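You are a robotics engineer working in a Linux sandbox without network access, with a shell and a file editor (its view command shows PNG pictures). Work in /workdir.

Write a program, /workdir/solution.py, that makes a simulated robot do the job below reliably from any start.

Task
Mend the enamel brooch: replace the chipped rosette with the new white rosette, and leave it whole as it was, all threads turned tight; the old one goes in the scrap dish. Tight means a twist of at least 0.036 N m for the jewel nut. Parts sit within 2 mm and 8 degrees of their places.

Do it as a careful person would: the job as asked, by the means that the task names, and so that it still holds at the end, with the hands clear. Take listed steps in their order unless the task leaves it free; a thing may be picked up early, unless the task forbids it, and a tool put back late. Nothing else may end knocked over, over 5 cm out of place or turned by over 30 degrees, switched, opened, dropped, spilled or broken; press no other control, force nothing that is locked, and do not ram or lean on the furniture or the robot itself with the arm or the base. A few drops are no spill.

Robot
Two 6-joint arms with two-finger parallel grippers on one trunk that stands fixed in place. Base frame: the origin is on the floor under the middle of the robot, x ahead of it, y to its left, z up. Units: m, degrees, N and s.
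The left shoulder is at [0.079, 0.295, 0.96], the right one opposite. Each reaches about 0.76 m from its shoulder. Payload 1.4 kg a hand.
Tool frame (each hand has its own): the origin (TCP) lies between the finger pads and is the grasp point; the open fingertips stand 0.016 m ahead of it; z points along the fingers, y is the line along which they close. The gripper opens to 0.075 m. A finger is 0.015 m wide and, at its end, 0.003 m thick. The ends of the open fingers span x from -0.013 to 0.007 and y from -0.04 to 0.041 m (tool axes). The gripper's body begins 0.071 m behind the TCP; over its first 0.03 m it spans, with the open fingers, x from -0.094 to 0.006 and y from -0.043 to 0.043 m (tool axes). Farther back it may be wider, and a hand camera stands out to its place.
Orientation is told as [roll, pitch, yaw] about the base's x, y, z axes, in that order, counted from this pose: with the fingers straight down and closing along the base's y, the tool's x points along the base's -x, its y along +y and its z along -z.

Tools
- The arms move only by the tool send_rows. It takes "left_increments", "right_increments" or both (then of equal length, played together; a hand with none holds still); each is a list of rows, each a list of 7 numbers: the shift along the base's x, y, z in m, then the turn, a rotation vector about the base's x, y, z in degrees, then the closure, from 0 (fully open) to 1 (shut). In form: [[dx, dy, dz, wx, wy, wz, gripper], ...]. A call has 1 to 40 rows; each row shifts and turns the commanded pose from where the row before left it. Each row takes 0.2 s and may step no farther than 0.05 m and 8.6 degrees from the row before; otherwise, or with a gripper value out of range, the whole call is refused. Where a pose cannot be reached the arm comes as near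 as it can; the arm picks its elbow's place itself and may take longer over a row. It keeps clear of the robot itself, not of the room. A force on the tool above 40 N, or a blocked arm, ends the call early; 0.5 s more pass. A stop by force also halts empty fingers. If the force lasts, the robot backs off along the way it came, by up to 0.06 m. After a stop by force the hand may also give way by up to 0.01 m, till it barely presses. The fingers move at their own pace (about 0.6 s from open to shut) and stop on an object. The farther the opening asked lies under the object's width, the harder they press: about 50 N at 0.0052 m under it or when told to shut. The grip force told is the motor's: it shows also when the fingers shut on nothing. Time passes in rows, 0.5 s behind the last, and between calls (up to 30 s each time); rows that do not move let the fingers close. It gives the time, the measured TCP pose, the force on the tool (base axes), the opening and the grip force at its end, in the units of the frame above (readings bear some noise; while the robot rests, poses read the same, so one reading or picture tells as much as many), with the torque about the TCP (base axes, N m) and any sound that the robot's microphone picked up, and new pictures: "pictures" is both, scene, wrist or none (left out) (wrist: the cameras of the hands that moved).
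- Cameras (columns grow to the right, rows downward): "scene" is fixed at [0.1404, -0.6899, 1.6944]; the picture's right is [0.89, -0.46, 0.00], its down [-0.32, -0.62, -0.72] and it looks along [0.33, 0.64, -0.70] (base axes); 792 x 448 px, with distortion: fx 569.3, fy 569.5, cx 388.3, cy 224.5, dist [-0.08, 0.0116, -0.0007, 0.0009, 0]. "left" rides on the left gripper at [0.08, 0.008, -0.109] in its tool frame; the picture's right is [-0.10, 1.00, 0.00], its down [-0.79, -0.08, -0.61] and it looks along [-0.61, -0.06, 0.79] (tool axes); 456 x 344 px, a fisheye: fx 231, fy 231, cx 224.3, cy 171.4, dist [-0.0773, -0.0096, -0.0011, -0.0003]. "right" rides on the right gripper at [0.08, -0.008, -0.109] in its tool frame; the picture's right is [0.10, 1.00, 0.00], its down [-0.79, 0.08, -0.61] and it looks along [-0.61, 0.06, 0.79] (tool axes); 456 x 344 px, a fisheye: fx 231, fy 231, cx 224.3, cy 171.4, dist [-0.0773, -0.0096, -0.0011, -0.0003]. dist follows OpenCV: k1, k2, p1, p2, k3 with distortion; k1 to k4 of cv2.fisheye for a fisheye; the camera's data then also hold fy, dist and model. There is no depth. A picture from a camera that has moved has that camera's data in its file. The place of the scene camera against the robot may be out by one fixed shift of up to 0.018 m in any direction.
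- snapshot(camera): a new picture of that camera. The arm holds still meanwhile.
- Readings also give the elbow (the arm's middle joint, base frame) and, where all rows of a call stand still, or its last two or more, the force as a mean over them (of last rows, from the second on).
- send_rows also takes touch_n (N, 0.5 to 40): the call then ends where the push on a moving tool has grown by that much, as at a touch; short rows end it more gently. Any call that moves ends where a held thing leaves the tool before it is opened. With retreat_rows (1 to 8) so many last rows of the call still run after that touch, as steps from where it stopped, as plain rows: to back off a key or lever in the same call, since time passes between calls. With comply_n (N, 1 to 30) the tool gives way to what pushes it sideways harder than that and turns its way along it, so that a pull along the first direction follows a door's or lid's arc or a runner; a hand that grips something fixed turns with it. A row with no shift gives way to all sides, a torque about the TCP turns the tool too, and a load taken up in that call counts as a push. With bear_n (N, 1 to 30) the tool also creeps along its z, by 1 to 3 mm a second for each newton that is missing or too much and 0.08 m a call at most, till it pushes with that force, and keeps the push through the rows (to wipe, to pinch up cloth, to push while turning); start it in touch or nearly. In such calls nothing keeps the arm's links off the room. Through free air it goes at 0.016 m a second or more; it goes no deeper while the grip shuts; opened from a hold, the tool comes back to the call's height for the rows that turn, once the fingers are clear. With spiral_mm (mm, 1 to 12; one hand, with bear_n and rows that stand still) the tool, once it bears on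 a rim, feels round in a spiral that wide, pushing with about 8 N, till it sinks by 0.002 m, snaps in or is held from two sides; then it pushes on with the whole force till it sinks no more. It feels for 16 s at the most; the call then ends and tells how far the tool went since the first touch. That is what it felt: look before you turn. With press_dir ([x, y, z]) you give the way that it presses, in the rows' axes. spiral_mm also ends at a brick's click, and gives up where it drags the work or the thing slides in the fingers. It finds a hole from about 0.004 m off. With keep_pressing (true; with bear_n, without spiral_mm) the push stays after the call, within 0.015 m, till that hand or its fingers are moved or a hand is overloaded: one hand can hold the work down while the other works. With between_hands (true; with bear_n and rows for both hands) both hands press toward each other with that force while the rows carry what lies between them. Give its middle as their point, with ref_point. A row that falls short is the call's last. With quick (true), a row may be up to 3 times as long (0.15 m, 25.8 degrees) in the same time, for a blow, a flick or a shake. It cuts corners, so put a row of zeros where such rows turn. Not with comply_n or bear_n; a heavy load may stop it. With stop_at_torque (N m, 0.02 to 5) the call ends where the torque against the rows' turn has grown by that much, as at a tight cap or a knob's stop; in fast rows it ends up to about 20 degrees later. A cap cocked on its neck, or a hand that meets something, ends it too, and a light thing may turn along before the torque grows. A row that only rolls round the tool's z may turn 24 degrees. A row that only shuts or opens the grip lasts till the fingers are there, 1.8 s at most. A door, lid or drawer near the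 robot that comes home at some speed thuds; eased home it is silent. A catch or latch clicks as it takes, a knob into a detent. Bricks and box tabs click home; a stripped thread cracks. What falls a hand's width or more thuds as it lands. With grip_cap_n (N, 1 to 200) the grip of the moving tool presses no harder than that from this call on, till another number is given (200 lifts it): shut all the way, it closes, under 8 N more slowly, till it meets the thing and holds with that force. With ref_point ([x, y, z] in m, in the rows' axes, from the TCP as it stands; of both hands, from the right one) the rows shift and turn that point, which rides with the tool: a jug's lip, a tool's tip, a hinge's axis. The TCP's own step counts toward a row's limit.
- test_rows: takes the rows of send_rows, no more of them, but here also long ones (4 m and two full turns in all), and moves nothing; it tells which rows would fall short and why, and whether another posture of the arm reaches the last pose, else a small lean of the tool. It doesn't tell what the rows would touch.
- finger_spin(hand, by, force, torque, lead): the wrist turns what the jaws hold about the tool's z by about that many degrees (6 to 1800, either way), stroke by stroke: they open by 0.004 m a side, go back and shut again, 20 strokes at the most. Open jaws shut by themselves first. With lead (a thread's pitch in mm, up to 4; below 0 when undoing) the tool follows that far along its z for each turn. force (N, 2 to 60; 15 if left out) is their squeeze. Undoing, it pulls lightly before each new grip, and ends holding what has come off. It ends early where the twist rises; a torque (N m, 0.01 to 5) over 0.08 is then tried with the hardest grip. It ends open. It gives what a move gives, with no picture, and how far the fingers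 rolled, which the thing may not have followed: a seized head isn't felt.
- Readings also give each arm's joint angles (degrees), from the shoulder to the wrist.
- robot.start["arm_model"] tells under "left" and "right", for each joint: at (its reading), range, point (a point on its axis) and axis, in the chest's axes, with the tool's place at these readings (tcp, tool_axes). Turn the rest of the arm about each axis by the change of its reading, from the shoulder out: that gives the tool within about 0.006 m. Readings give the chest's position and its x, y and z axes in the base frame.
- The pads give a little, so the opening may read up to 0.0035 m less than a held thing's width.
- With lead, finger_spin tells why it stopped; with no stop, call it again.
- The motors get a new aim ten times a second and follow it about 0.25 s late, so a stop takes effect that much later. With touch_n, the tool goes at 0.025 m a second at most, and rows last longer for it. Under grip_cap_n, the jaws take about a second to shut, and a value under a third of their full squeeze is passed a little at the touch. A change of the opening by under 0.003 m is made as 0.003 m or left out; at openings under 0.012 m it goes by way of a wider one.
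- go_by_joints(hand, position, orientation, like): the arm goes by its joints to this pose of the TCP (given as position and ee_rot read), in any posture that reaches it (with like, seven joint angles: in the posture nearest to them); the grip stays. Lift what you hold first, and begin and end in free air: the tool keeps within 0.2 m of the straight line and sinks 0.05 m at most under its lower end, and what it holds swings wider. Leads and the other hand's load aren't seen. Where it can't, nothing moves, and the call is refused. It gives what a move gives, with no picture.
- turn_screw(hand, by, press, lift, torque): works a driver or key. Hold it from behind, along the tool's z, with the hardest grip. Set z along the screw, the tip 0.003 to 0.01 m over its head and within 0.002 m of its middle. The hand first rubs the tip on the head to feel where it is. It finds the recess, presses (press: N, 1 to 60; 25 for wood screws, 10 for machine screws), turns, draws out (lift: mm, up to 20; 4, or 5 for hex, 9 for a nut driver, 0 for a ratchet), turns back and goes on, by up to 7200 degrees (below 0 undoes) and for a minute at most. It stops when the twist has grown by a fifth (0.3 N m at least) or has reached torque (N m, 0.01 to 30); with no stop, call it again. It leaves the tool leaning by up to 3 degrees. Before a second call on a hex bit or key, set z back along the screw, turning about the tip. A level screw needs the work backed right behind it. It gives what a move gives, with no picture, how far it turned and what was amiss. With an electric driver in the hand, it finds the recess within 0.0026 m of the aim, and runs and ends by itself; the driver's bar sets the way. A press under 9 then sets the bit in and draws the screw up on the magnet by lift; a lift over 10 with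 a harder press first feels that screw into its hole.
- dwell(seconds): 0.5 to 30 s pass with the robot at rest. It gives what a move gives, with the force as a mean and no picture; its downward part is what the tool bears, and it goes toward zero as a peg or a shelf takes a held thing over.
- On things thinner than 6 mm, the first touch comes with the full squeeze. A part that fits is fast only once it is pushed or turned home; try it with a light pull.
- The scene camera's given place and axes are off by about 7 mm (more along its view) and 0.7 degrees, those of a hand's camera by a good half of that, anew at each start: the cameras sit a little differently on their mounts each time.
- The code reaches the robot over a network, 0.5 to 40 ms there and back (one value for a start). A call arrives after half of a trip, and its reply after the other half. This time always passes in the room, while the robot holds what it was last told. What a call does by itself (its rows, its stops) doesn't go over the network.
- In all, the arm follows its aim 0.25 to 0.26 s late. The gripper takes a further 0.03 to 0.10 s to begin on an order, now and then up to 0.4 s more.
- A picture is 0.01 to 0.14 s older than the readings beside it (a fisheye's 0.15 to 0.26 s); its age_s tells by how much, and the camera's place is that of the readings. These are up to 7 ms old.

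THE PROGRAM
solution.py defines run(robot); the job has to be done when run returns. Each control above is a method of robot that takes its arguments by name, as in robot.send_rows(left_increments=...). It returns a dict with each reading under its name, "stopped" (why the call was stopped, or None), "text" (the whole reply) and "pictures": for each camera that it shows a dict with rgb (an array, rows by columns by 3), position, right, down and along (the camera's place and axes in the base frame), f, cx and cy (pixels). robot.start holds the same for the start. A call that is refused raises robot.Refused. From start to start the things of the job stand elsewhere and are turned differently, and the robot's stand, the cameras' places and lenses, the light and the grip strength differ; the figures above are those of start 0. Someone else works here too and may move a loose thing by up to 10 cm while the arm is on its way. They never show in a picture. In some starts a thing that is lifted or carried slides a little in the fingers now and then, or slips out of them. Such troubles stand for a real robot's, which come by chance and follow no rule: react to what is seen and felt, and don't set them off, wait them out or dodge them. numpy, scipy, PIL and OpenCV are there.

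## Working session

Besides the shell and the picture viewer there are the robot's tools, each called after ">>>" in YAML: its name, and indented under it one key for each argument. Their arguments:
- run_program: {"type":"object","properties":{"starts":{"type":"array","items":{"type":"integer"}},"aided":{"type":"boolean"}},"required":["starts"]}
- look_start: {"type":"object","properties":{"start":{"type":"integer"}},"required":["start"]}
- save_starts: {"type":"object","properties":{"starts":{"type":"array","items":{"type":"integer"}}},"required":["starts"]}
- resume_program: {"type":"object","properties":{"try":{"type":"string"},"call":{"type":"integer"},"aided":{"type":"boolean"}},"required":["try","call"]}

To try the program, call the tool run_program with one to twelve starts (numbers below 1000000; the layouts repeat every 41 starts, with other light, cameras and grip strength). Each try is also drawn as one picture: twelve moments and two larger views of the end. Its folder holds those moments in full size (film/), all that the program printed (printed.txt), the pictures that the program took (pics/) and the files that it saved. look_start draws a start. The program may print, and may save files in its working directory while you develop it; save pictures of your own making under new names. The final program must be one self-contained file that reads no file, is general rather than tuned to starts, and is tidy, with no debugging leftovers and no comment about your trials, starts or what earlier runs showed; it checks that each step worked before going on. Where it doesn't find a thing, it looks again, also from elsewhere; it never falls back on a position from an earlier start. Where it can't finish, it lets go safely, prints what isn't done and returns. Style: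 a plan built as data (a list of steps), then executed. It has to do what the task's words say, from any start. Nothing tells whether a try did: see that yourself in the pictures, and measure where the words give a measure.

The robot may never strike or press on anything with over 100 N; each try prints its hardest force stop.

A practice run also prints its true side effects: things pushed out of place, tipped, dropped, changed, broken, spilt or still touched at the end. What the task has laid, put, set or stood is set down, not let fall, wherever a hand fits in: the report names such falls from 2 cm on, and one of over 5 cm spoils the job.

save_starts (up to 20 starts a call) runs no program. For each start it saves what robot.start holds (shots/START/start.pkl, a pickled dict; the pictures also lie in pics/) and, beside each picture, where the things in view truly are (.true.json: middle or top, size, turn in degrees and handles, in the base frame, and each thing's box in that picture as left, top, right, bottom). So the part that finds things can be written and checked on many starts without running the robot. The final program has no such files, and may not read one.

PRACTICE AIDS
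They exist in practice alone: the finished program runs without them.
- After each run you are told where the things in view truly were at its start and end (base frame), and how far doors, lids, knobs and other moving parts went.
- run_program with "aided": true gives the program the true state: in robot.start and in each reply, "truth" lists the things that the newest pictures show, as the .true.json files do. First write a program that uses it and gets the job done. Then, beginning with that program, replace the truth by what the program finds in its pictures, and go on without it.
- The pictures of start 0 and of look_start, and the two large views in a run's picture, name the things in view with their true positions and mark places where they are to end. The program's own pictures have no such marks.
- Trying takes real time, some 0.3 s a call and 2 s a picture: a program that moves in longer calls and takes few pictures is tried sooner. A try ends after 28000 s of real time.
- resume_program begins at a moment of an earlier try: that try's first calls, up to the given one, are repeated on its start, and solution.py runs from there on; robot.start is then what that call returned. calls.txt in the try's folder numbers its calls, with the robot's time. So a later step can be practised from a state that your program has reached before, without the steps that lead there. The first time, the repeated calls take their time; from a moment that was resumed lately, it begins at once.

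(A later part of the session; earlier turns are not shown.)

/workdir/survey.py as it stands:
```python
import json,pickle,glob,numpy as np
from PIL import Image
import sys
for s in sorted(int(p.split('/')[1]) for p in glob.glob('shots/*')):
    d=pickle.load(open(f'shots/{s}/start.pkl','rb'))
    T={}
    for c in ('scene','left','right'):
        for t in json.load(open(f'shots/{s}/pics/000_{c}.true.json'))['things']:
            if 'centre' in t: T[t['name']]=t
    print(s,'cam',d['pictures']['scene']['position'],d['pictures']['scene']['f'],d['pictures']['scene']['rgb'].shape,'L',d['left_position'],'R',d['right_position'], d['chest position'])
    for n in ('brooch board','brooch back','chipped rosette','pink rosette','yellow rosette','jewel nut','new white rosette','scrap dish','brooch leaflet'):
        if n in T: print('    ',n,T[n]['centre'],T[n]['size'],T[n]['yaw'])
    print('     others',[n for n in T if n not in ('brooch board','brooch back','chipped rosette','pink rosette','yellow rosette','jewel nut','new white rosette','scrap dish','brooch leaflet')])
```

```bash
cd /workdir; python3 -c "
from PIL import Image
import pickle,json
W=Image.new('RGB',(1600,1200))
for i,s in enumerate([2,3,5,18,19,6]):
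    d=pickle.load(open(f'shots/{s}/start.pkl','rb'))
    im=Image.fromarray(d['pictures']['scene']['rgb'])
    T={t['name']:t for t in json.load(open(f'shots/{s}/pics/000_scene.true.json'))['things']}
    b=T['chipped rosette']['box']; cx=(b[0]+b[2])//2; cy=(b[1]+b[3])//2
    W.paste(im.crop((cx-44,cy-35,cx+44,cy+65)).resize((528,600),Image.LANCZOS),((i%3)*533,(i//3)*600))
W.save('my/z.png')
d=pickle.load(open(f'shots/2/start.pkl','rb'))
im=Image.fromarray(d['pictures']['scene']['rgb'])
im.crop((70,90,370,350)).resize((1500,1300),Image.LANCZOS).save('my/leaf.png')
"; python3 survey.py | grep -A9 -E '^2[0-9] ' | grep -E 'cam|board|white|dish'
```

```text
20 cam [ 0.1848 -0.5779  1.3776] 569.3 (448, 792, 3) L [0.2951, 0.1541, 0.9937] R [0.2576, -0.0871, 1.0261] [-0.0001, 0.0001, 0.9599]
     brooch board [0.408, 0.03, 0.766] [0.5, 0.22, 0.033] -90.0
     new white rosette [0.368, 0.125, 0.77] [0.058, 0.058, 0.006] -80.0
     scrap dish [0.428, -0.13, 0.768] [0.11, 0.1, 0.018] -90.0
21 cam [0.0829 0.1257 1.6468] 569.3 (448, 792, 3) L [0.2843, 0.2732, 1.0157] R [0.2682, -0.0382, 0.994] [-0.0001, -0.0, 0.9599]
     brooch board [0.408, 0.13, 0.766] [0.5, 0.22, 0.033] -90.0
     new white rosette [0.368, 0.225, 0.77] [0.058, 0.058, 0.006] -80.0
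     scrap dish [0.428, -0.03, 0.768] [0.11, 0.1, 0.018] -90.0
22 cam [-0.0612  0.6195  1.3298] 569.3 (448, 792, 3) L [0.294, 0.2613, 0.9925] R [0.2692, -0.0301, 0.9944] [-0.0001, 0.0001, 0.9599]
     brooch board [0.358, 0.13, 0.766] [0.5, 0.22, 0.033] -90.0
     new white rosette [0.318, 0.225, 0.77] [0.058, 0.058, 0.006] -80.0
     scrap dish [0.378, -0.03, 0.768] [0.11, 0.1, 0.018] -90.0
23 cam [ 0.0421 -0.7267  1.563 ] 569.3 (448, 792, 3) L [0.304, 0.252, 0.9931] R [0.2706, -0.0253, 0.9944] [-0.0001, -0.0004, 0.9599]
     brooch board [0.458, 0.13, 0.766] [0.5, 0.22, 0.033] -90.0
     new white rosette [0.418, 0.225, 0.77] [0.058, 0.058, 0.006] -80.0
     scrap dish [0.478, -0.03, 0.768] [0.11, 0.1, 0.018] -90.0
24 cam [ 0.2083 -0.8184  1.4679] 569.3 (448, 792, 3) L [0.3266, 0.2237, 0.9931] R [0.2652, -0.0532, 0.9939] [0.0, 0.0002, 0.9601]
     brooch board [0.558, 0.13, 0.766] [0.5, 0.22, 0.033] -90.0
     new white rosette [0.518, 0.225, 0.77] [0.058, 0.058, 0.006] -80.0
     scrap dish [0.578, -0.03, 0.768] [0.11, 0.1, 0.018] -90.0
25 cam [0.1453 0.5832 1.3436] 569.3 (448, 792, 3) L [0.3015, 0.1455, 0.9938] R [0.3095, -0.1225, 0.9938] [0.0, -0.0, 0.9599]
     brooch board [0.408, 0.03, 0.766] [0.5, 0.22, 0.033] -90.0
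     new white rosette [0.368, 0.125, 0.77] [0.058, 0.058, 0.006] -80.0
     scrap dish [0.428, -0.13, 0.768] [0.11, 0.1, 0.018] -90.0
26 cam [0.2028 0.4986 1.3941] 569.3 (448, 792, 3) L [0.2648, 0.0697, 0.9934] R [0.3043, -0.1328, 0.9934] [-0.0001, 0.0002, 0.9601]
     brooch board [0.458, -0.02, 0.766] [0.5, 0.22, 0.033] -90.0
     new white rosette [0.418, 0.075, 0.77] [0.058, 0.058, 0.006] -80.0
     scrap dish [0.478, -0.18, 0.768] [0.11, 0.1, 0.018] -90.0
27 cam [-0.1306 -0.8952  1.5711] 569.3 (448, 792, 3) L [0.2692, 0.0527, 0.9945] R [0.2986, -0.2579, 1.0267] [0.0002, 0.0, 0.9601]
     brooch board [0.358, -0.07, 0.766] [0.5, 0.22, 0.033] -90.0
     new white rosette [0.318, 0.025, 0.77] [0.058, 0.058, 0.006] -80.0
     scrap dish [0.378, -0.23, 0.768] [0.11, 0.1, 0.018] -90.0
28 cam [ 0.1855 -0.6901  1.3553] 569.3 (448, 792, 3) L [0.2668, 0.0632, 0.9943] R [0.2859, -0.1703, 0.9931] [-0.0001, -0.0002, 0.96]
     brooch board [0.408, -0.07, 0.766] [0.5, 0.22, 0.033] -90.0
     new white rosette [0.368, 0.025, 0.77] [0.058, 0.058, 0.006] -80.0
     scrap dish [0.428, -0.23, 0.768] [0.11, 0.1, 0.018] -90.0
29 cam [0.123  0.5648 1.1588] 569.3 (448, 792, 3) L [0.2714, 0.0307, 0.9954] R [0.3049, -0.2505, 0.9934] [0.0001, 0.0001, 0.9601]
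     brooch board [0.408, -0.07, 0.766] [0.5, 0.22, 0.033] -90.0
     new white rosette [0.368, 0.025, 0.77] [0.058, 0.058, 0.006] -80.0
     scrap dish [0.428, -0.23, 0.768] [0.11, 0.1, 0.018] -90.0
```

View /workdir/my/z.png

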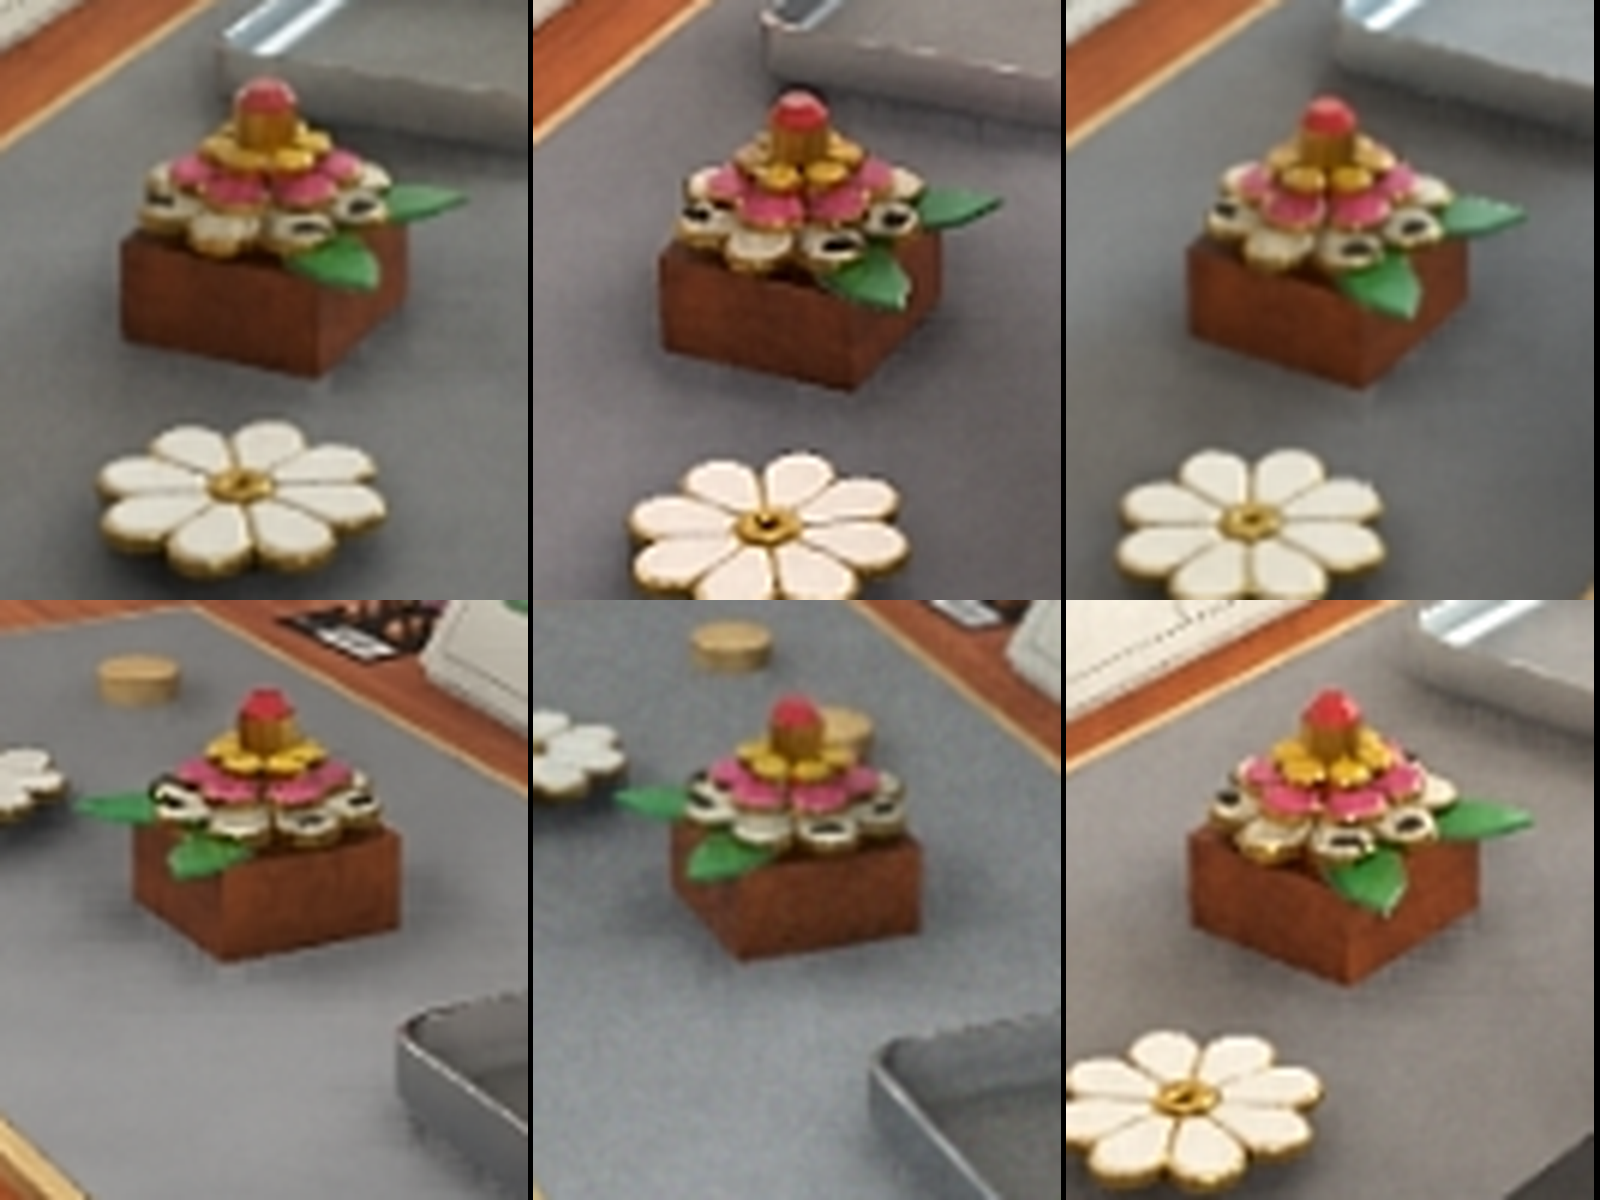

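View /workdir/my/leaf.png

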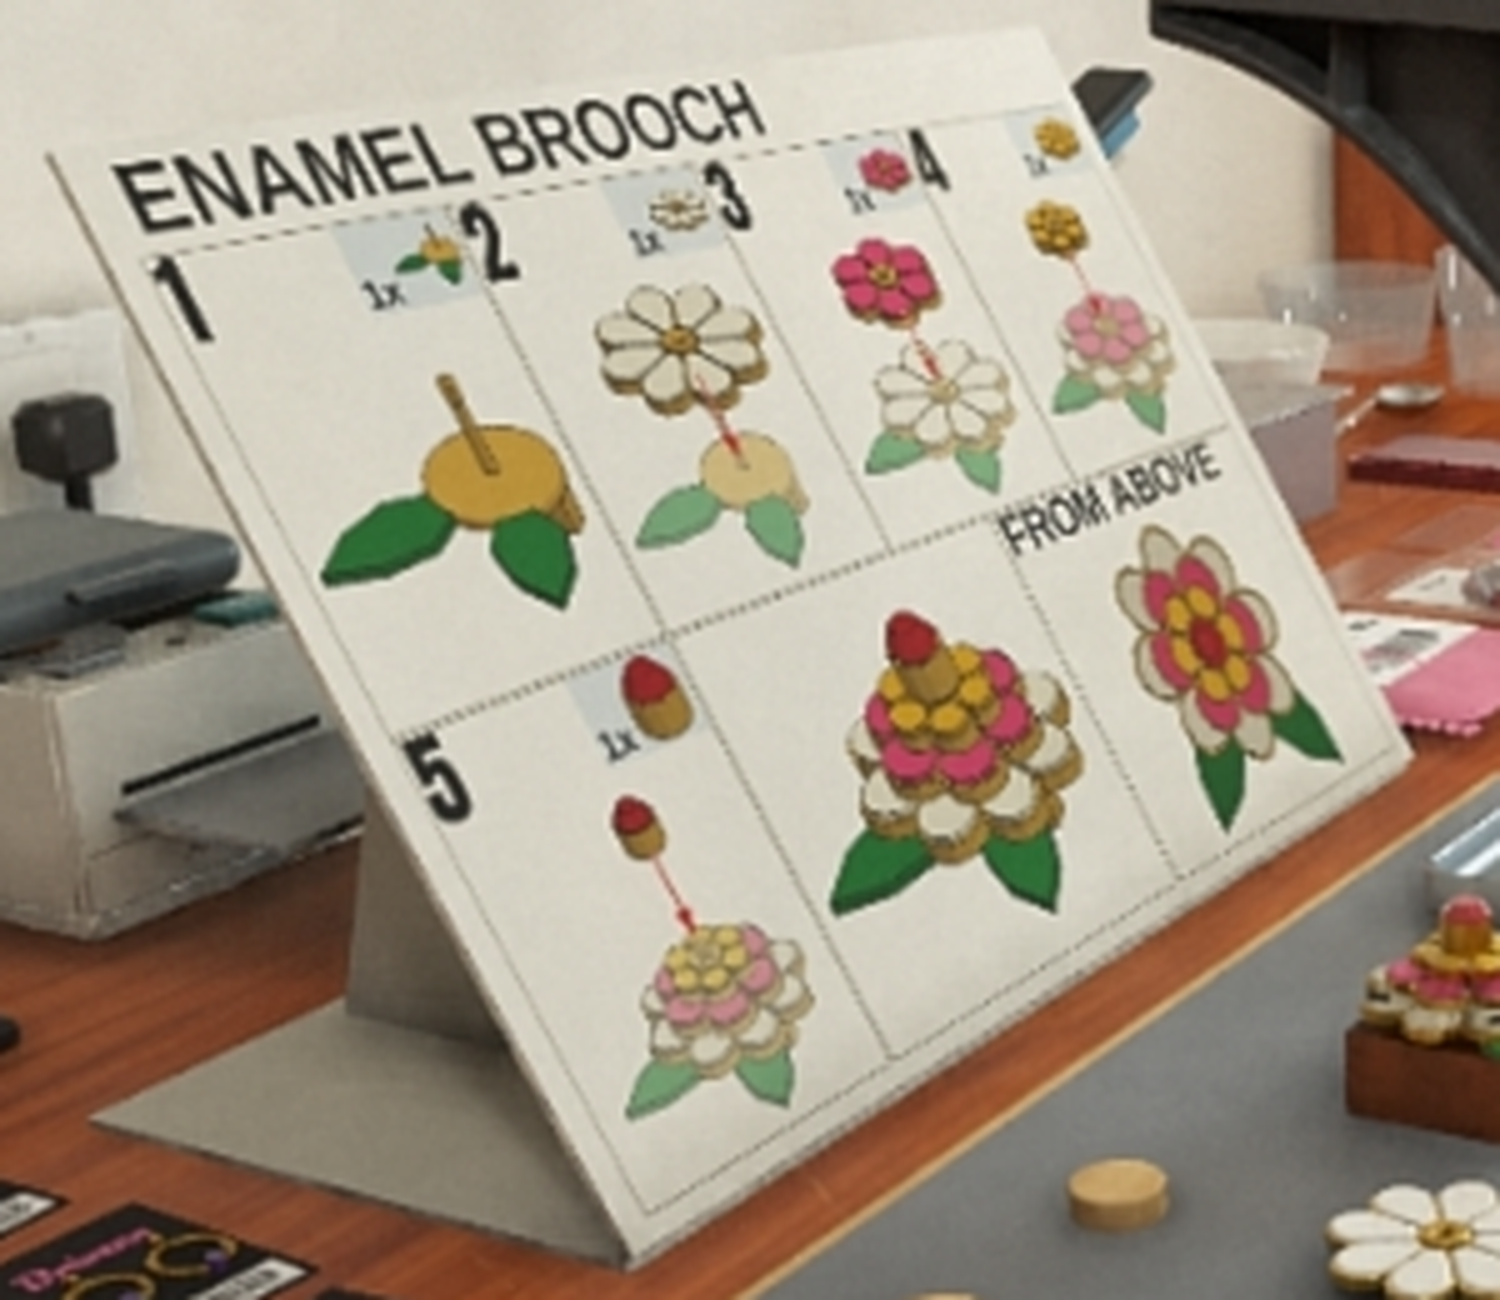

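>>> save_starts:
  starts: [30,31,32,33,34,35,36,37,38,39,40,41,43,84]

```text
shots/30: start.pkl, pics/000_scene.true.json, pics/000_right.true.json, pics/000_left.true.json
shots/31: start.pkl, pics/000_scene.true.json, pics/000_right.true.json, pics/000_left.true.json
shots/32: start.pkl, pics/000_scene.true.json, pics/000_right.true.json, pics/000_left.true.json
shots/33: start.pkl, pics/000_scene.true.json, pics/000_right.true.json, pics/000_left.true.json
shots/34: start.pkl, pics/000_scene.true.json, pics/000_right.true.json, pics/000_left.true.json
shots/35: start.pkl, pics/000_scene.true.json, pics/000_right.true.json, pics/000_left.true.json
shots/36: start.pkl, pics/000_scene.true.json, pics/000_right.true.json, pics/000_left.true.json
shots/37: start.pkl, pics/000_scene.true.json, pics/000_right.true.json, pics/000_left.true.json
shots/38: start.pkl, pics/000_scene.true.json, pics/000_right.true.json, pics/000_left.true.json
shots/39: start.pkl, pics/000_scene.true.json, pics/000_right.true.json, pics/000_left.true.json
shots/40: start.pkl, pics/000_scene.true.json, pics/000_right.true.json, pics/000_left.true.json
shots/41: start.pkl, pics/000_scene.true.json, pics/000_right.true.json, pics/000_left.true.json
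shots/43: start.pkl, pics/000_scene.true.json, pics/000_right.true.json, pics/000_left.true.json
shots/84: start.pkl, pics/000_scene.true.json, pics/000_right.true.json, pics/000_left.true.json
```

```bash
cd /workdir; cat > explore_lib.py <<'E'
import numpy as np, pickle, os
from scipy.spatial.transform import Rotation as Rot
R0=np.diag([-1.,1,-1])
def Rof(e): return Rot.from_euler('xyz',e,degrees=True).as_matrix()@R0
class X:
    def __init__(s,robot):
        s.r=robot; s.last=robot.start; s.log=[('start',None,robot.start)]
        s.p={h:np.array(robot.start[h+'_position']) for h in('left','right')}
        s.R={h:Rof(robot.start[h+'_ee_rot']) for h in('left','right')}
        s.g={'left':0.,'right':0.}
    def call(s,name,tag='',**k):
        o=getattr(s.r,name)(**k); s.last=o if 'left_position' in o else s.last
        s.log.append((name+':'+tag,dict(k,cmd={h:(s.p[h].copy(),s.R[h].copy()) for h in s.p}),o)); return o
    def go(s,h,p=None,e=None,g=None,step=0.03,rstep=8,hold=0,tag='',**k):
        p=s.p[h] if p is None else np.array(p,float); R=s.R[h] if e is None else Rof(e)
        if g is not None: s.g[h]=g
        d=p-s.p[h]; w=Rot.from_matrix(R@s.R[h].T).as_rotvec(degrees=True)
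        n=int(max(1,np.ceil(np.linalg.norm(d)/step),np.ceil(np.linalg.norm(w)/rstep)))
        rows=[[*(d/n),*(w/n),s.g[h]]]*n+[[0]*6+[s.g[h]]]*hold
        s.p[h]=p; s.R[h]=R
        o=s.call('send_rows',tag,**{h+'_increments':[[float(x) for x in r] for r in rows]},**k)
        print(tag,h,'cmd',p.round(4),'err mm',((np.array(o[h+'_position'])-p)*1e3).round(1),'rot',o[h+'_ee_rot'],'F',o[h+'_ft_force'],'w',o[h+'_gripper_width'],o['stopped'],'t',o['time'])
        return o
    def save(s): pickle.dump(s.log,open('log.pkl','wb'))
E
cat > body.py <<'E'
def run(robot):
    x=X(robot)
    T={t['name']:t for t in robot.start['truth']} if isinstance(robot.start['truth'],list) else None
    print(os.getcwd(), type(robot.start['truth']), [k for k in dir(robot) if not k.startswith('_')])
    b=np.array(T['chipped rosette']['centre'])
    try:
        x.go('right',[0.28,-0.28,0.99])
        o=x.go('left',[b[0],b[1],0.93],[0,0,0],pictures='wrist')
        print(o['text']); print(o.keys())
        x.go('left',[b[0],b[1],0.88],pictures='wrist')
        x.go('left',[b[0],b[1],0.86],pictures='wrist')
        for g in (0.3,0.5,0.7,1.0):
            x.go('left',g=g,hold=3,pictures='wrist')
        x.go('left',g=0,hold=3)
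        for d in [1,1,1,1,1,-1,-1,-1,-1,-1,-1,-1]:
            x.go('left',x.p['left']+[d*0.001,0,0],tag='dx')
        for d in [1,1,1,1,1,-1,-1,-1,-1,-1,-1,-1]:
            x.go('left',x.p['left']+[0,d*0.001,0],tag='dy')
        for d in [1,1,1,1,1,-1,-1,-1,-1,-1]:
            x.go('left',x.p['left']+[0,0,d*0.001],tag='dz')
        x.go('left',[b[0],b[1],0.87],[0,0,-60],pictures='both')
        x.go('left',[b[0],b[1],0.87],[0,0,45],pictures='both')
        x.go('left',[b[0]-0.02,b[1]+0.12,0.84],[0,0,0],pictures='both')
    finally: x.save()
E
cat explore_lib.py body.py > solution.py; python3 survey.py | grep -E 'cam|board' | paste - - | awk '{print $1}' | tr '\n' ' '; python3 survey.py | grep -E 'board' | sort | uniq -c
```

```text
0 1 2 3 4 5 6 7 8 9 10 11 12 13 14 15 16 17 18 19 20 21 22 23 24 25 26 27 28 29 30 31 32 33 34 35 36 37 38 39 40 41 43 84       1      brooch board [0.358, -0.02, 0.766] [0.5, 0.22, 0.033] -90.0
      2      brooch board [0.358, -0.07, 0.766] [0.5, 0.22, 0.033] -90.0
      1      brooch board [0.358, 0.03, 0.766] [0.5, 0.22, 0.033] -90.0
      3      brooch board [0.358, 0.08, 0.766] [0.5, 0.22, 0.033] -90.0
      2      brooch board [0.358, 0.13, 0.766] [0.5, 0.22, 0.033] -90.0
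      3      brooch board [0.408, -0.07, 0.766] [0.5, 0.22, 0.033] -90.0
      8      brooch board [0.408, 0.03, 0.766] [0.5, 0.22, 0.033] -90.0
      1      brooch board [0.408, 0.08, 0.766] [0.5, 0.22, 0.033] -90.0
      3      brooch board [0.408, 0.13, 0.766] [0.5, 0.22, 0.033] -90.0
      4      brooch board [0.458, -0.02, 0.766] [0.5, 0.22, 0.033] -90.0
      1      brooch board [0.458, -0.07, 0.766] [0.5, 0.22, 0.033] -90.0
      3      brooch board [0.458, 0.03, 0.766] [0.5, 0.22, 0.033] -90.0
      3      brooch board [0.458, 0.08, 0.766] [0.5, 0.22, 0.033] -90.0
      1      brooch board [0.458, 0.13, 0.766] [0.5, 0.22, 0.033] -90.0
      4      brooch board [0.508, -0.07, 0.766] [0.5, 0.22, 0.033] -90.0
      1      brooch board [0.508, 0.03, 0.766] [0.5, 0.22, 0.033] -90.0
      2      brooch board [0.508, 0.08, 0.766] [0.5, 0.22, 0.033] -90.0
      1      brooch board [0.558, 0.13, 0.766] [0.5, 0.22, 0.033] -90.0
```

>>> run_program:
  starts: [2]
  aided: true

```text
start 2: the program ran to its end; ended at 46 s after 46 calls; force stops 0; side effects: none; picture: runs/005_start2/film.png
truly, at the start (base frame, m): new white rosette middle [0.368, 0.125, 0.77], turned -80.0 degrees; pink rosette middle [0.408, 0.03, 0.794], turned -90.0 degrees; yellow rosette middle [0.408, 0.03, 0.8], turned -90.0 degrees; jewel nut middle [0.408, 0.03, 0.809], turned -90.0 degrees; chipped rosette middle [0.408, 0.03, 0.789], turned -90.0 degrees; scrap dish top [0.428, -0.13, 0.763], turned 180.0 degrees; brooch back middle [0.397, 0.03, 0.791], turned -90.0 degrees; scrap dish middle [0.428, -0.13, 0.768], turned -90.0 degrees; brooch board middle [0.408, 0.03, 0.766], turned -90.0 degrees; orange earring card middle [0.58, 0.25, 0.753], turned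 -85.0 degrees; brooch leaflet middle [0.652, -0.02, 0.883], turned -90.0 degrees; padded mailer middle [0.63, -0.32, 0.757], turned -88.0 degrees; purple earring card middle [0.665, 0.245, 0.753], turned -94.0 degrees
truly, at the end (base frame, m): new white rosette middle [0.368, 0.125, 0.77], turned -80.0 degrees; pink rosette middle [0.408, 0.03, 0.794], turned -90.0 degrees; yellow rosette middle [0.408, 0.03, 0.8], turned -90.0 degrees; jewel nut middle [0.408, 0.03, 0.809], turned -90.0 degrees; chipped rosette middle [0.408, 0.03, 0.789], turned -90.0 degrees; scrap dish top [0.428, -0.13, 0.763], turned 180.0 degrees; brooch back middle [0.397, 0.03, 0.791], turned -90.0 degrees; brooch board middle [0.408, 0.03, 0.766], turned -90.0 degrees; orange earring card middle [0.58, 0.25, 0.753], turned -85.0 degrees; scrap dish middle [0.428, -0.13, 0.768], turned -90.0 degrees; brooch leaflet middle [0.652, -0.02, 0.883], turned -90.0 degrees; purple earring card middle [0.665, 0.245, 0.753], turned -94.0 degrees; thank you card middle [0.65, 0.375, 0.75], turned -94.0 degrees; green earring card middle [0.75, 0.25, 0.753], turned -88.0 degrees; scarf middle [0.464, -0.544, 0.773], its own corners [[0.435, -0.571, 0.755], [0.385, -0.63, 0.797], [0.397, -0.458, 0.75], [0.499, -0.441, 0.75]], 23% lying open; padded mailer middle [0.63, -0.32, 0.757], turned -88.0 degrees
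1] w 0.0746 None t 25.1
dy left cmd [0.406 0.035 0.86 ] err mm [-1.2 -0.9 -1.2] rot [0.0, 1.0, -0.2] F [3.8, -1.9, 0.4] w 0.0746 None t 25.9
dy left cmd [0.406 0.034 0.86 ] err mm [-1.9 -0.2 -1.6] rot [0.1, 1.0, -0.2] F [2.8, -1.8, 0.0] w 0.0746 None t 26.6
dy left cmd [0.406 0.033 0.86 ] err mm [-1.9  0.7 -1.6] rot [0.1, 1.0, -0.2] F [2.0, -1.9, 1.3] w 0.0746 None t 27.3
dy left cmd [0.406 0.032 0.86 ] err mm [-2.   1.6 -1.6] rot [0.1, 1.0, -0.3] F [0.8, -0.3, -0.1] w 0.0746 None t 28.0
dy left cmd [0.406 0.031 0.86 ] err mm [-2.1  2.5 -1.6] rot [0.1, 1.0, -0.3] F [-0.2, -0.4, 0.2] w 0.0746 None t 28.8
dy left cmd [0.406 0.03  0.86 ] err mm [-2.2  3.4 -1.5] rot [0.1, 1.0, -0.3] F [-3.7, 0.9, 0.1] w 0.0746 None t 29.5
dy left cmd [0.406 0.029 0.86 ] err mm [-2.8  3.4 -1.7] rot [0.1, 1.0, -0.3] F [-3.1, 2.9, -0.4] w 0.0746 None t 30.2
dy left cmd [0.406 0.028 0.86 ] err mm [-2.9  4.1 -1.7] rot [0.1, 1.0, -0.2] F [-2.6, 3.5, -0.4] w 0.0746 None t 30.9
dz left cmd [0.406 0.028 0.861] err mm [-2.7  3.6 -2.3] rot [0.0, 1.0, -0.2] F [-3.3, 3.5, -0.8] w 0.0746 None t 31.7
dz left cmd [0.406 0.028 0.862] err mm [-2.7  3.6 -3.1] rot [0.0, 0.9, -0.2] F [-3.3, 3.1, -1.1] w 0.0746 None t 32.4
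dz left cmd [0.406 0.028 0.863] err mm [-1.6  2.7 -2.9] rot [-0.1, 0.7, -0.2] F [-3.5, 3.9, -1.6] w 0.0746 None t 33.1
dz left cmd [0.406 0.028 0.864] err mm [-0.6  2.1 -2. ] rot [-0.2, 0.5, -0.3] F [-3.9, 3.0, -1.7] w 0.0746 None t 33.9
dz left cmd [0.406 0.028 0.865] err mm [-1.1  2.4 -2.7] rot [-0.2, 0.6, -0.3] F [-3.0, 3.4, -1.3] w 0.0746 None t 34.6
dz left cmd [0.406 0.028 0.864] err mm [-1.1  2.3 -1.6] rot [-0.2, 0.6, -0.3] F [-4.0, 3.9, -1.2] w 0.0746 None t 35.3
dz left cmd [0.406 0.028 0.863] err mm [-0.9  2.1 -0.6] rot [-0.2, 0.6, -0.3] F [-2.5, 2.2, -1.0] w 0.0746 None t 36.1
dz left cmd [0.406 0.028 0.862] err mm [-0.8  2.   0.4] rot [-0.2, 0.5, -0.3] F [-2.5, 2.3, -1.3] w 0.0746 None t 36.8
dz left cmd [0.406 0.028 0.861] err mm [-0.8  1.9  1.3] rot [-0.2, 0.5, -0.3] F [-1.0, 1.8, 0.0] w 0.0746 None t 37.5
dz left cmd [0.406 0.028 0.86 ] err mm [-0.8  1.8  2.3] rot [-0.2, 0.5, -0.3] F [-1.9, 0.4, -0.4] w 0.0746 None t 38.2
 left cmd [0.408 0.03  0.87 ] err mm [ 1.7 -0.7  3.3] rot [-0.3, -1.0, -57.0] F [-0.8, 1.2, 0.1] w 0.0746 None t 40.4
 left cmd [0.408 0.03  0.87 ] err mm [-6.1  0.4 -8.1] rot [2.0, 1.1, 42.0] F [3.9, -3.8, -0.8] w 0.0746 None t 43.7
 left cmd [0.388 0.15  0.84 ] err mm [-3.7 -1.6 -6.8] rot [0.5, 2.0, 0.9] F [4.2, -1.8, -0.4] w 0.0746 None t 45.7
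```

```bash
cd /workdir/runs/005_start2; ls . pics; cut -c1-400 printed.txt | head -62; head -5 calls.txt
```

```text
.:
calls.txt
film
film.png
log.pkl
pics
printed.txt
solution.py

pics:
000_left.json
000_left.png
000_right.json
000_right.png
000_scene.json
000_scene.png
002_left.json
002_left.png
003_left.json
003_left.png
004_left.json
004_left.png
006_left.json
006_left.png
007_left.json
007_left.png
008_left.json
008_left.png
009_left.json
009_left.png
051_left.json
051_left.png
051_scene.json
051_scene.png
052_left.json
052_left.png
052_scene.json
052_scene.png
053_left.json
053_left.png
053_scene.json
053_scene.png
/workdir/runs/005_start2 <class 'list'> ['Refused', 'start']
 right cmd [ 0.28 -0.28  0.99] err mm [ 1.   5.4 -0.5] rot [0.4, 1.0, -1.0] F [2.7, -0.8, 1.4] w 0.075 None t 1.8
 left cmd [0.408 0.03  0.93 ] err mm [1.9 1.5 3.7] rot [-1.5, -0.8, -0.2] F [-6.0, 5.4, -3.0] w 0.075 None t 3.6
time: 3.6
left_position: [0.4099, 0.0315, 0.9337]
left_ee_rot: [-1.5, -0.8, -0.2]
left_ft_force: [-6.0, 5.4, -3.0]
left_wrist_torque: [-0.08, 0.0, -0.04]
left_gripper_width: 0.075
left_grip_force: 0.1
left_joint angles: [34.0, 50.0, 0.0, 43.5, 85.0, 89.2, 33.8]
left_elbow: [0.2441, 0.1758, 1.1298]
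right_position: [0.2815, -0.2766, 0.9891]
right_ee_rot: [0.4, 0.9, 0.4]
right_ft_force: [3.1, 1.5, 1.1]
right_wrist_torque: [-0.06, 0.05, -0.01]
right_gripper_width: 0.075
right_grip_force: 0.1
right_joint angles: [4.8, -0.4, 0.0, 103.1, 78.2, 89.5, 4.4]
right_elbow: [0.0782, -0.2983, 1.2241]
left joints allow a turn about the tool's z of: [10.0, -80.0]
chest position: [-0.0001, 0.0, 0.9601]
chest axes: [[1.0, 0.0, 0.0], [0.0, 1.0, 0.0], [0.0, 0.0, 1.0]]
dict_keys(['stopped', 'text', 'time', 'left_position', 'left_ee_rot', 'left_ft_force', 'left_wrist_torque', 'left_gripper_width', 'left_grip_force', 'left_joint angles', 'left_elbow', 'right_position', 'right_ee_rot', 'right_ft_force', 'right_wrist_torque', 'right_gripper_width', 'right_grip_force', 'right_joint angles', 'right_elbow', "left joints allow a turn about the tool's z of", 'chest posit
 left cmd [0.408 0.03  0.88 ] err mm [-1.6  2.8  9.4] rot [-0.7, 0.3, -0.1] F [1.3, 0.3, 1.1] w 0.075 None t 4.6
 left cmd [0.408 0.03  0.86 ] err mm [-0.2  1.6 14. ] rot [-1.0, -0.1, -0.1] F [0.3, 0.5, 1.1] w 0.075 None t 5.4
 left cmd [0.408 0.03  0.86 ] err mm [ 1.9  0.1 11.1] rot [-1.2, -0.4, -0.1] F [-0.4, 1.1, 1.5] w 0.053 None t 6.9
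 left cmd [0.408 0.03  0.86 ] err mm [ 1.8  0.3 10.5] rot [-1.1, -0.4, -0.1] F [-1.5, 1.5, -0.1] w 0.0381 None t 8.4
 left cmd [0.408 0.03  0.86 ] err mm [ 2.1 -0.2  9.9] rot [-1.2, -0.5, -0.2] F [0.8, 0.2, 0.8] w 0.023 None t 10.0
 left cmd [0.408 0.03  0.86 ] err mm [ 2.1 -0.1  9.7] rot [-1.1, -0.5, -0.2] F [-3.9, 1.6, 1.0] w 0.0 None t 11.5
 left cmd [0.408 0.03  0.86 ] err mm [2.1 0.  9.5] rot [-1.0, -0.6, -0.2] F [-2.8, 1.6, 0.2] w 0.0746 None t 13.3
dx left cmd [0.409 0.03  0.86 ] err mm [0.7 0.1 8.5] rot [-0.9, -0.4, -0.2] F [-2.3, 3.3, 0.0] w 0.0746 None t 14.0
dx left cmd [0.41 0.03 0.86] err mm [-0.3  0.2  8.3] rot [-0.9, -0.4, -0.2] F [-5.0, 2.7, -0.2] w 0.0746 None t 14.7
dx left cmd [0.411 0.03  0.86 ] err mm [-1.5  0.5  6.5] rot [-0.8, -0.2, -0.2] F [-5.5, 4.0, -0.1] w 0.0746 None t 15.4
dx left cmd [0.412 0.03  0.86 ] err mm [-0.7 -0.3  5.8] rot [-0.9, -0.3, -0.2] F [-5.3, 3.3, -1.2] w 0.0746 None t 16.4
dx left cmd [0.413 0.03  0.86 ] err mm [-1.6 -0.3  5.8] rot [-0.9, -0.3, -0.2] F [-4.6, 3.5, -0.4] w 0.0746 None t 17.1
dx left cmd [0.412 0.03  0.86 ] err mm [-0.6 -0.3  5.8] rot [-0.9, -0.3, -0.2] F [-5.2, 3.3, 0.5] w 0.0746 None t 17.8
dx left cmd [0.411 0.03  0.86 ] err mm [ 0.3 -0.5  5.8] rot [-0.9, -0.3, -0.2] F [-3.9, 3.1, -1.1] w 0.0746 None t 18.6
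dx left cmd [0.41 0.03 0.86] err mm [ 1.3 -0.6  5.8] rot [-0.9, -0.4, -0.2] F [-1.6, 1.2, -0.2] w 0.0746 None t 19.3
dx left cmd [0.409 0.03  0.86 ] err mm [ 2.2 -0.7  5.8] rot [-0.9, -0.4, -0.2] F [-0.4, 1.2, -0.4] w 0.0746 None t 20.0
dx left cmd [0.408 0.03  0.86 ] err mm [ 3.2 -0.8  5.7] rot [-0.9, -0.4, -0.2] F [-0.4, 1.2, 0.8] w 0.0746 None t 20.8
dx left cmd [0.407 0.03  0.86 ] err mm [ 3.4 -0.5  5.4] rot [-0.8, -0.3, -0.2] F [2.8, -0.6, 0.6] w 0.0746 None t 21.5
dx left cmd [0.406 0.03  0.86 ] err mm [ 3.6 -0.1  4.6] rot [-0.7, -0.1, -0.2] F [4.3, -1.0, 0.9] w 0.0746 None t 22.2
dy left cmd [0.406 0.031 0.86 ] err mm [1.4 0.5 2.4] rot [-0.4, 0.4, -0.2] F [3.1, -2.2, 1.3] w 0.0746 None t 22.9
dy left cmd [0.406 0.032 0.86 ] err mm [ 1.1 -0.3  2.1] rot [-0.3, 0.4, -0.2] F [3.7, -2.6, 0.8] w 0.0746 None t 23.7
dy left cmd [0.406 0.033 0.86 ] err mm [-1.5  0.3 -0.6] rot [0.0, 0.9, -0.2] F [3.5, -2.3, 1.1] w 0.0746 None t 24.4
dy left cmd [0.406 0.034 0.86 ] err mm [-1.2 -0.7 -0.6] rot [0.0, 0.9, -0.2] F [4.3, -2.6, 0.1] w 0.0746 None t 25.1
dy left cmd [0.406 0.035 0.86 ] err mm [-1.2 -0.9 -1.2] rot [0.0, 1.0, -0.2] F [3.8, -1.9, 0.4] w 0.0746 None t 25.9
dy left cmd [0.406 0.034 0.86 ] err mm [-1.9 -0.2 -1.6] rot [0.1, 1.0, -0.2] F [2.8, -1.8, 0.0] w 0.0746 None t 26.6
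dy left cmd [0.406 0.033 0.86 ] err mm [-1.9  0.7 -1.6] rot [0.1, 1.0, -0.2] F [2.0, -1.9, 1.3] w 0.0746 None t 27.3
dy left cmd [0.406 0.032 0.86 ] err mm [-2.   1.6 -1.6] rot [0.1, 1.0, -0.3] F [0.8, -0.3, -0.1] w 0.0746 None t 28.0
dy left cmd [0.406 0.031 0.86 ] err mm [-2.1  2.5 -1.6] rot [0.1, 1.0, -0.3] F [-0.2, -0.4, 0.2] w 0.0746 None t 28.8
dy left cmd [0.406 0.03  0.86 ] err mm [-2.2  3.4 -1.5] rot [0.1, 1.0, -0.3] F [-3.7, 0.9, 0.1] w 0.0746 None t 29.5
dy left cmd [0.406 0.029 0.86 ] err mm [-2.8  3.4 -1.7] rot [0.1, 1.0, -0.3] F [-3.1, 2.9, -0.4] w 0.0746 None t 30.2
dy left cmd [0.406 0.028 0.86 ] err mm [-2.9  4.1 -1.7] rot [0.1, 1.0, -0.2] F [-2.6, 3.5, -0.4] w 0.0746 None t 30.9
dz left cmd [0.406 0.028 0.861] err mm [-2.7  3.6 -2.3] rot [0.0, 1.0, -0.2] F [-3.3, 3.5, -0.8] w 0.0746 None t 31.7
dz left cmd [0.406 0.028 0.862] err mm [-2.7  3.6 -3.1] rot [0.0, 0.9, -0.2] F [-3.3, 3.1, -1.1] w 0.0746 None t 32.4
dz left cmd [0.406 0.028 0.863] err mm [-1.6  2.7 -2.9] rot [-0.1, 0.7, -0.2] F [-3.5, 3.9, -1.6] w 0.0746 None t 33.1
dz left cmd [0.406 0.028 0.864] err mm [-0.6  2.1 -2. ] rot [-0.2, 0.5, -0.3] F [-3.9, 3.0, -1.7] w 0.0746 None t 33.9
dz left cmd [0.406 0.028 0.865] err mm [-1.1  2.4 -2.7] rot [-0.2, 0.6, -0.3] F [-3.0, 3.4, -1.3] w 0.0746 None t 34.6
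dz left cmd [0.406 0.028 0.864] err mm [-1.1  2.3 -1.6] rot [-0.2, 0.6, -0.3] F [-4.0, 3.9, -1.2] w 0.0746 None t 35.3
dz left cmd [0.406 0.028 0.863] err mm [-0.9  2.1 -0.6] rot [-0.2, 0.6, -0.3] F [-2.5, 2.2, -1.0] w 0.0746 None t 36.1
1 1.8 s send_rows
2 3.6 s send_rows
3 4.6 s send_rows
4 5.4 s send_rows
5 6.9 s send_rows
```

```bash
cd /workdir; cat > mont.py <<'E'
import sys
from PIL import Image
def mont(files,out,cols=2,scale=2,crop=None):
    ims=[Image.open(f).convert('RGB') if isinstance(f,str) else Image.fromarray(f) for f in files]
    if crop: ims=[i.crop(crop) for i in ims]
    ims=[i.resize((int(i.width*scale),int(i.height*scale)),Image.BICUBIC) for i in ims]
    w=max(i.width for i in ims);h=max(i.height for i in ims)
    W=Image.new('RGB',(w*cols,h*((len(ims)+cols-1)//cols)))
    for k,i in enumerate(ims): W.paste(i,((k%cols)*w,(k//cols)*h))
    W.save(out)
if __name__=='__main__':
    mont(sys.argv[4:],sys.argv[1],int(sys.argv[2]),float(sys.argv[3]))
E
P=runs/005_start2/pics; python3 mont.py my/a.png 2 1.8 $P/004_left.png $P/009_left.png $P/051_left.png $P/053_left.png
```

```text
(no output)
```

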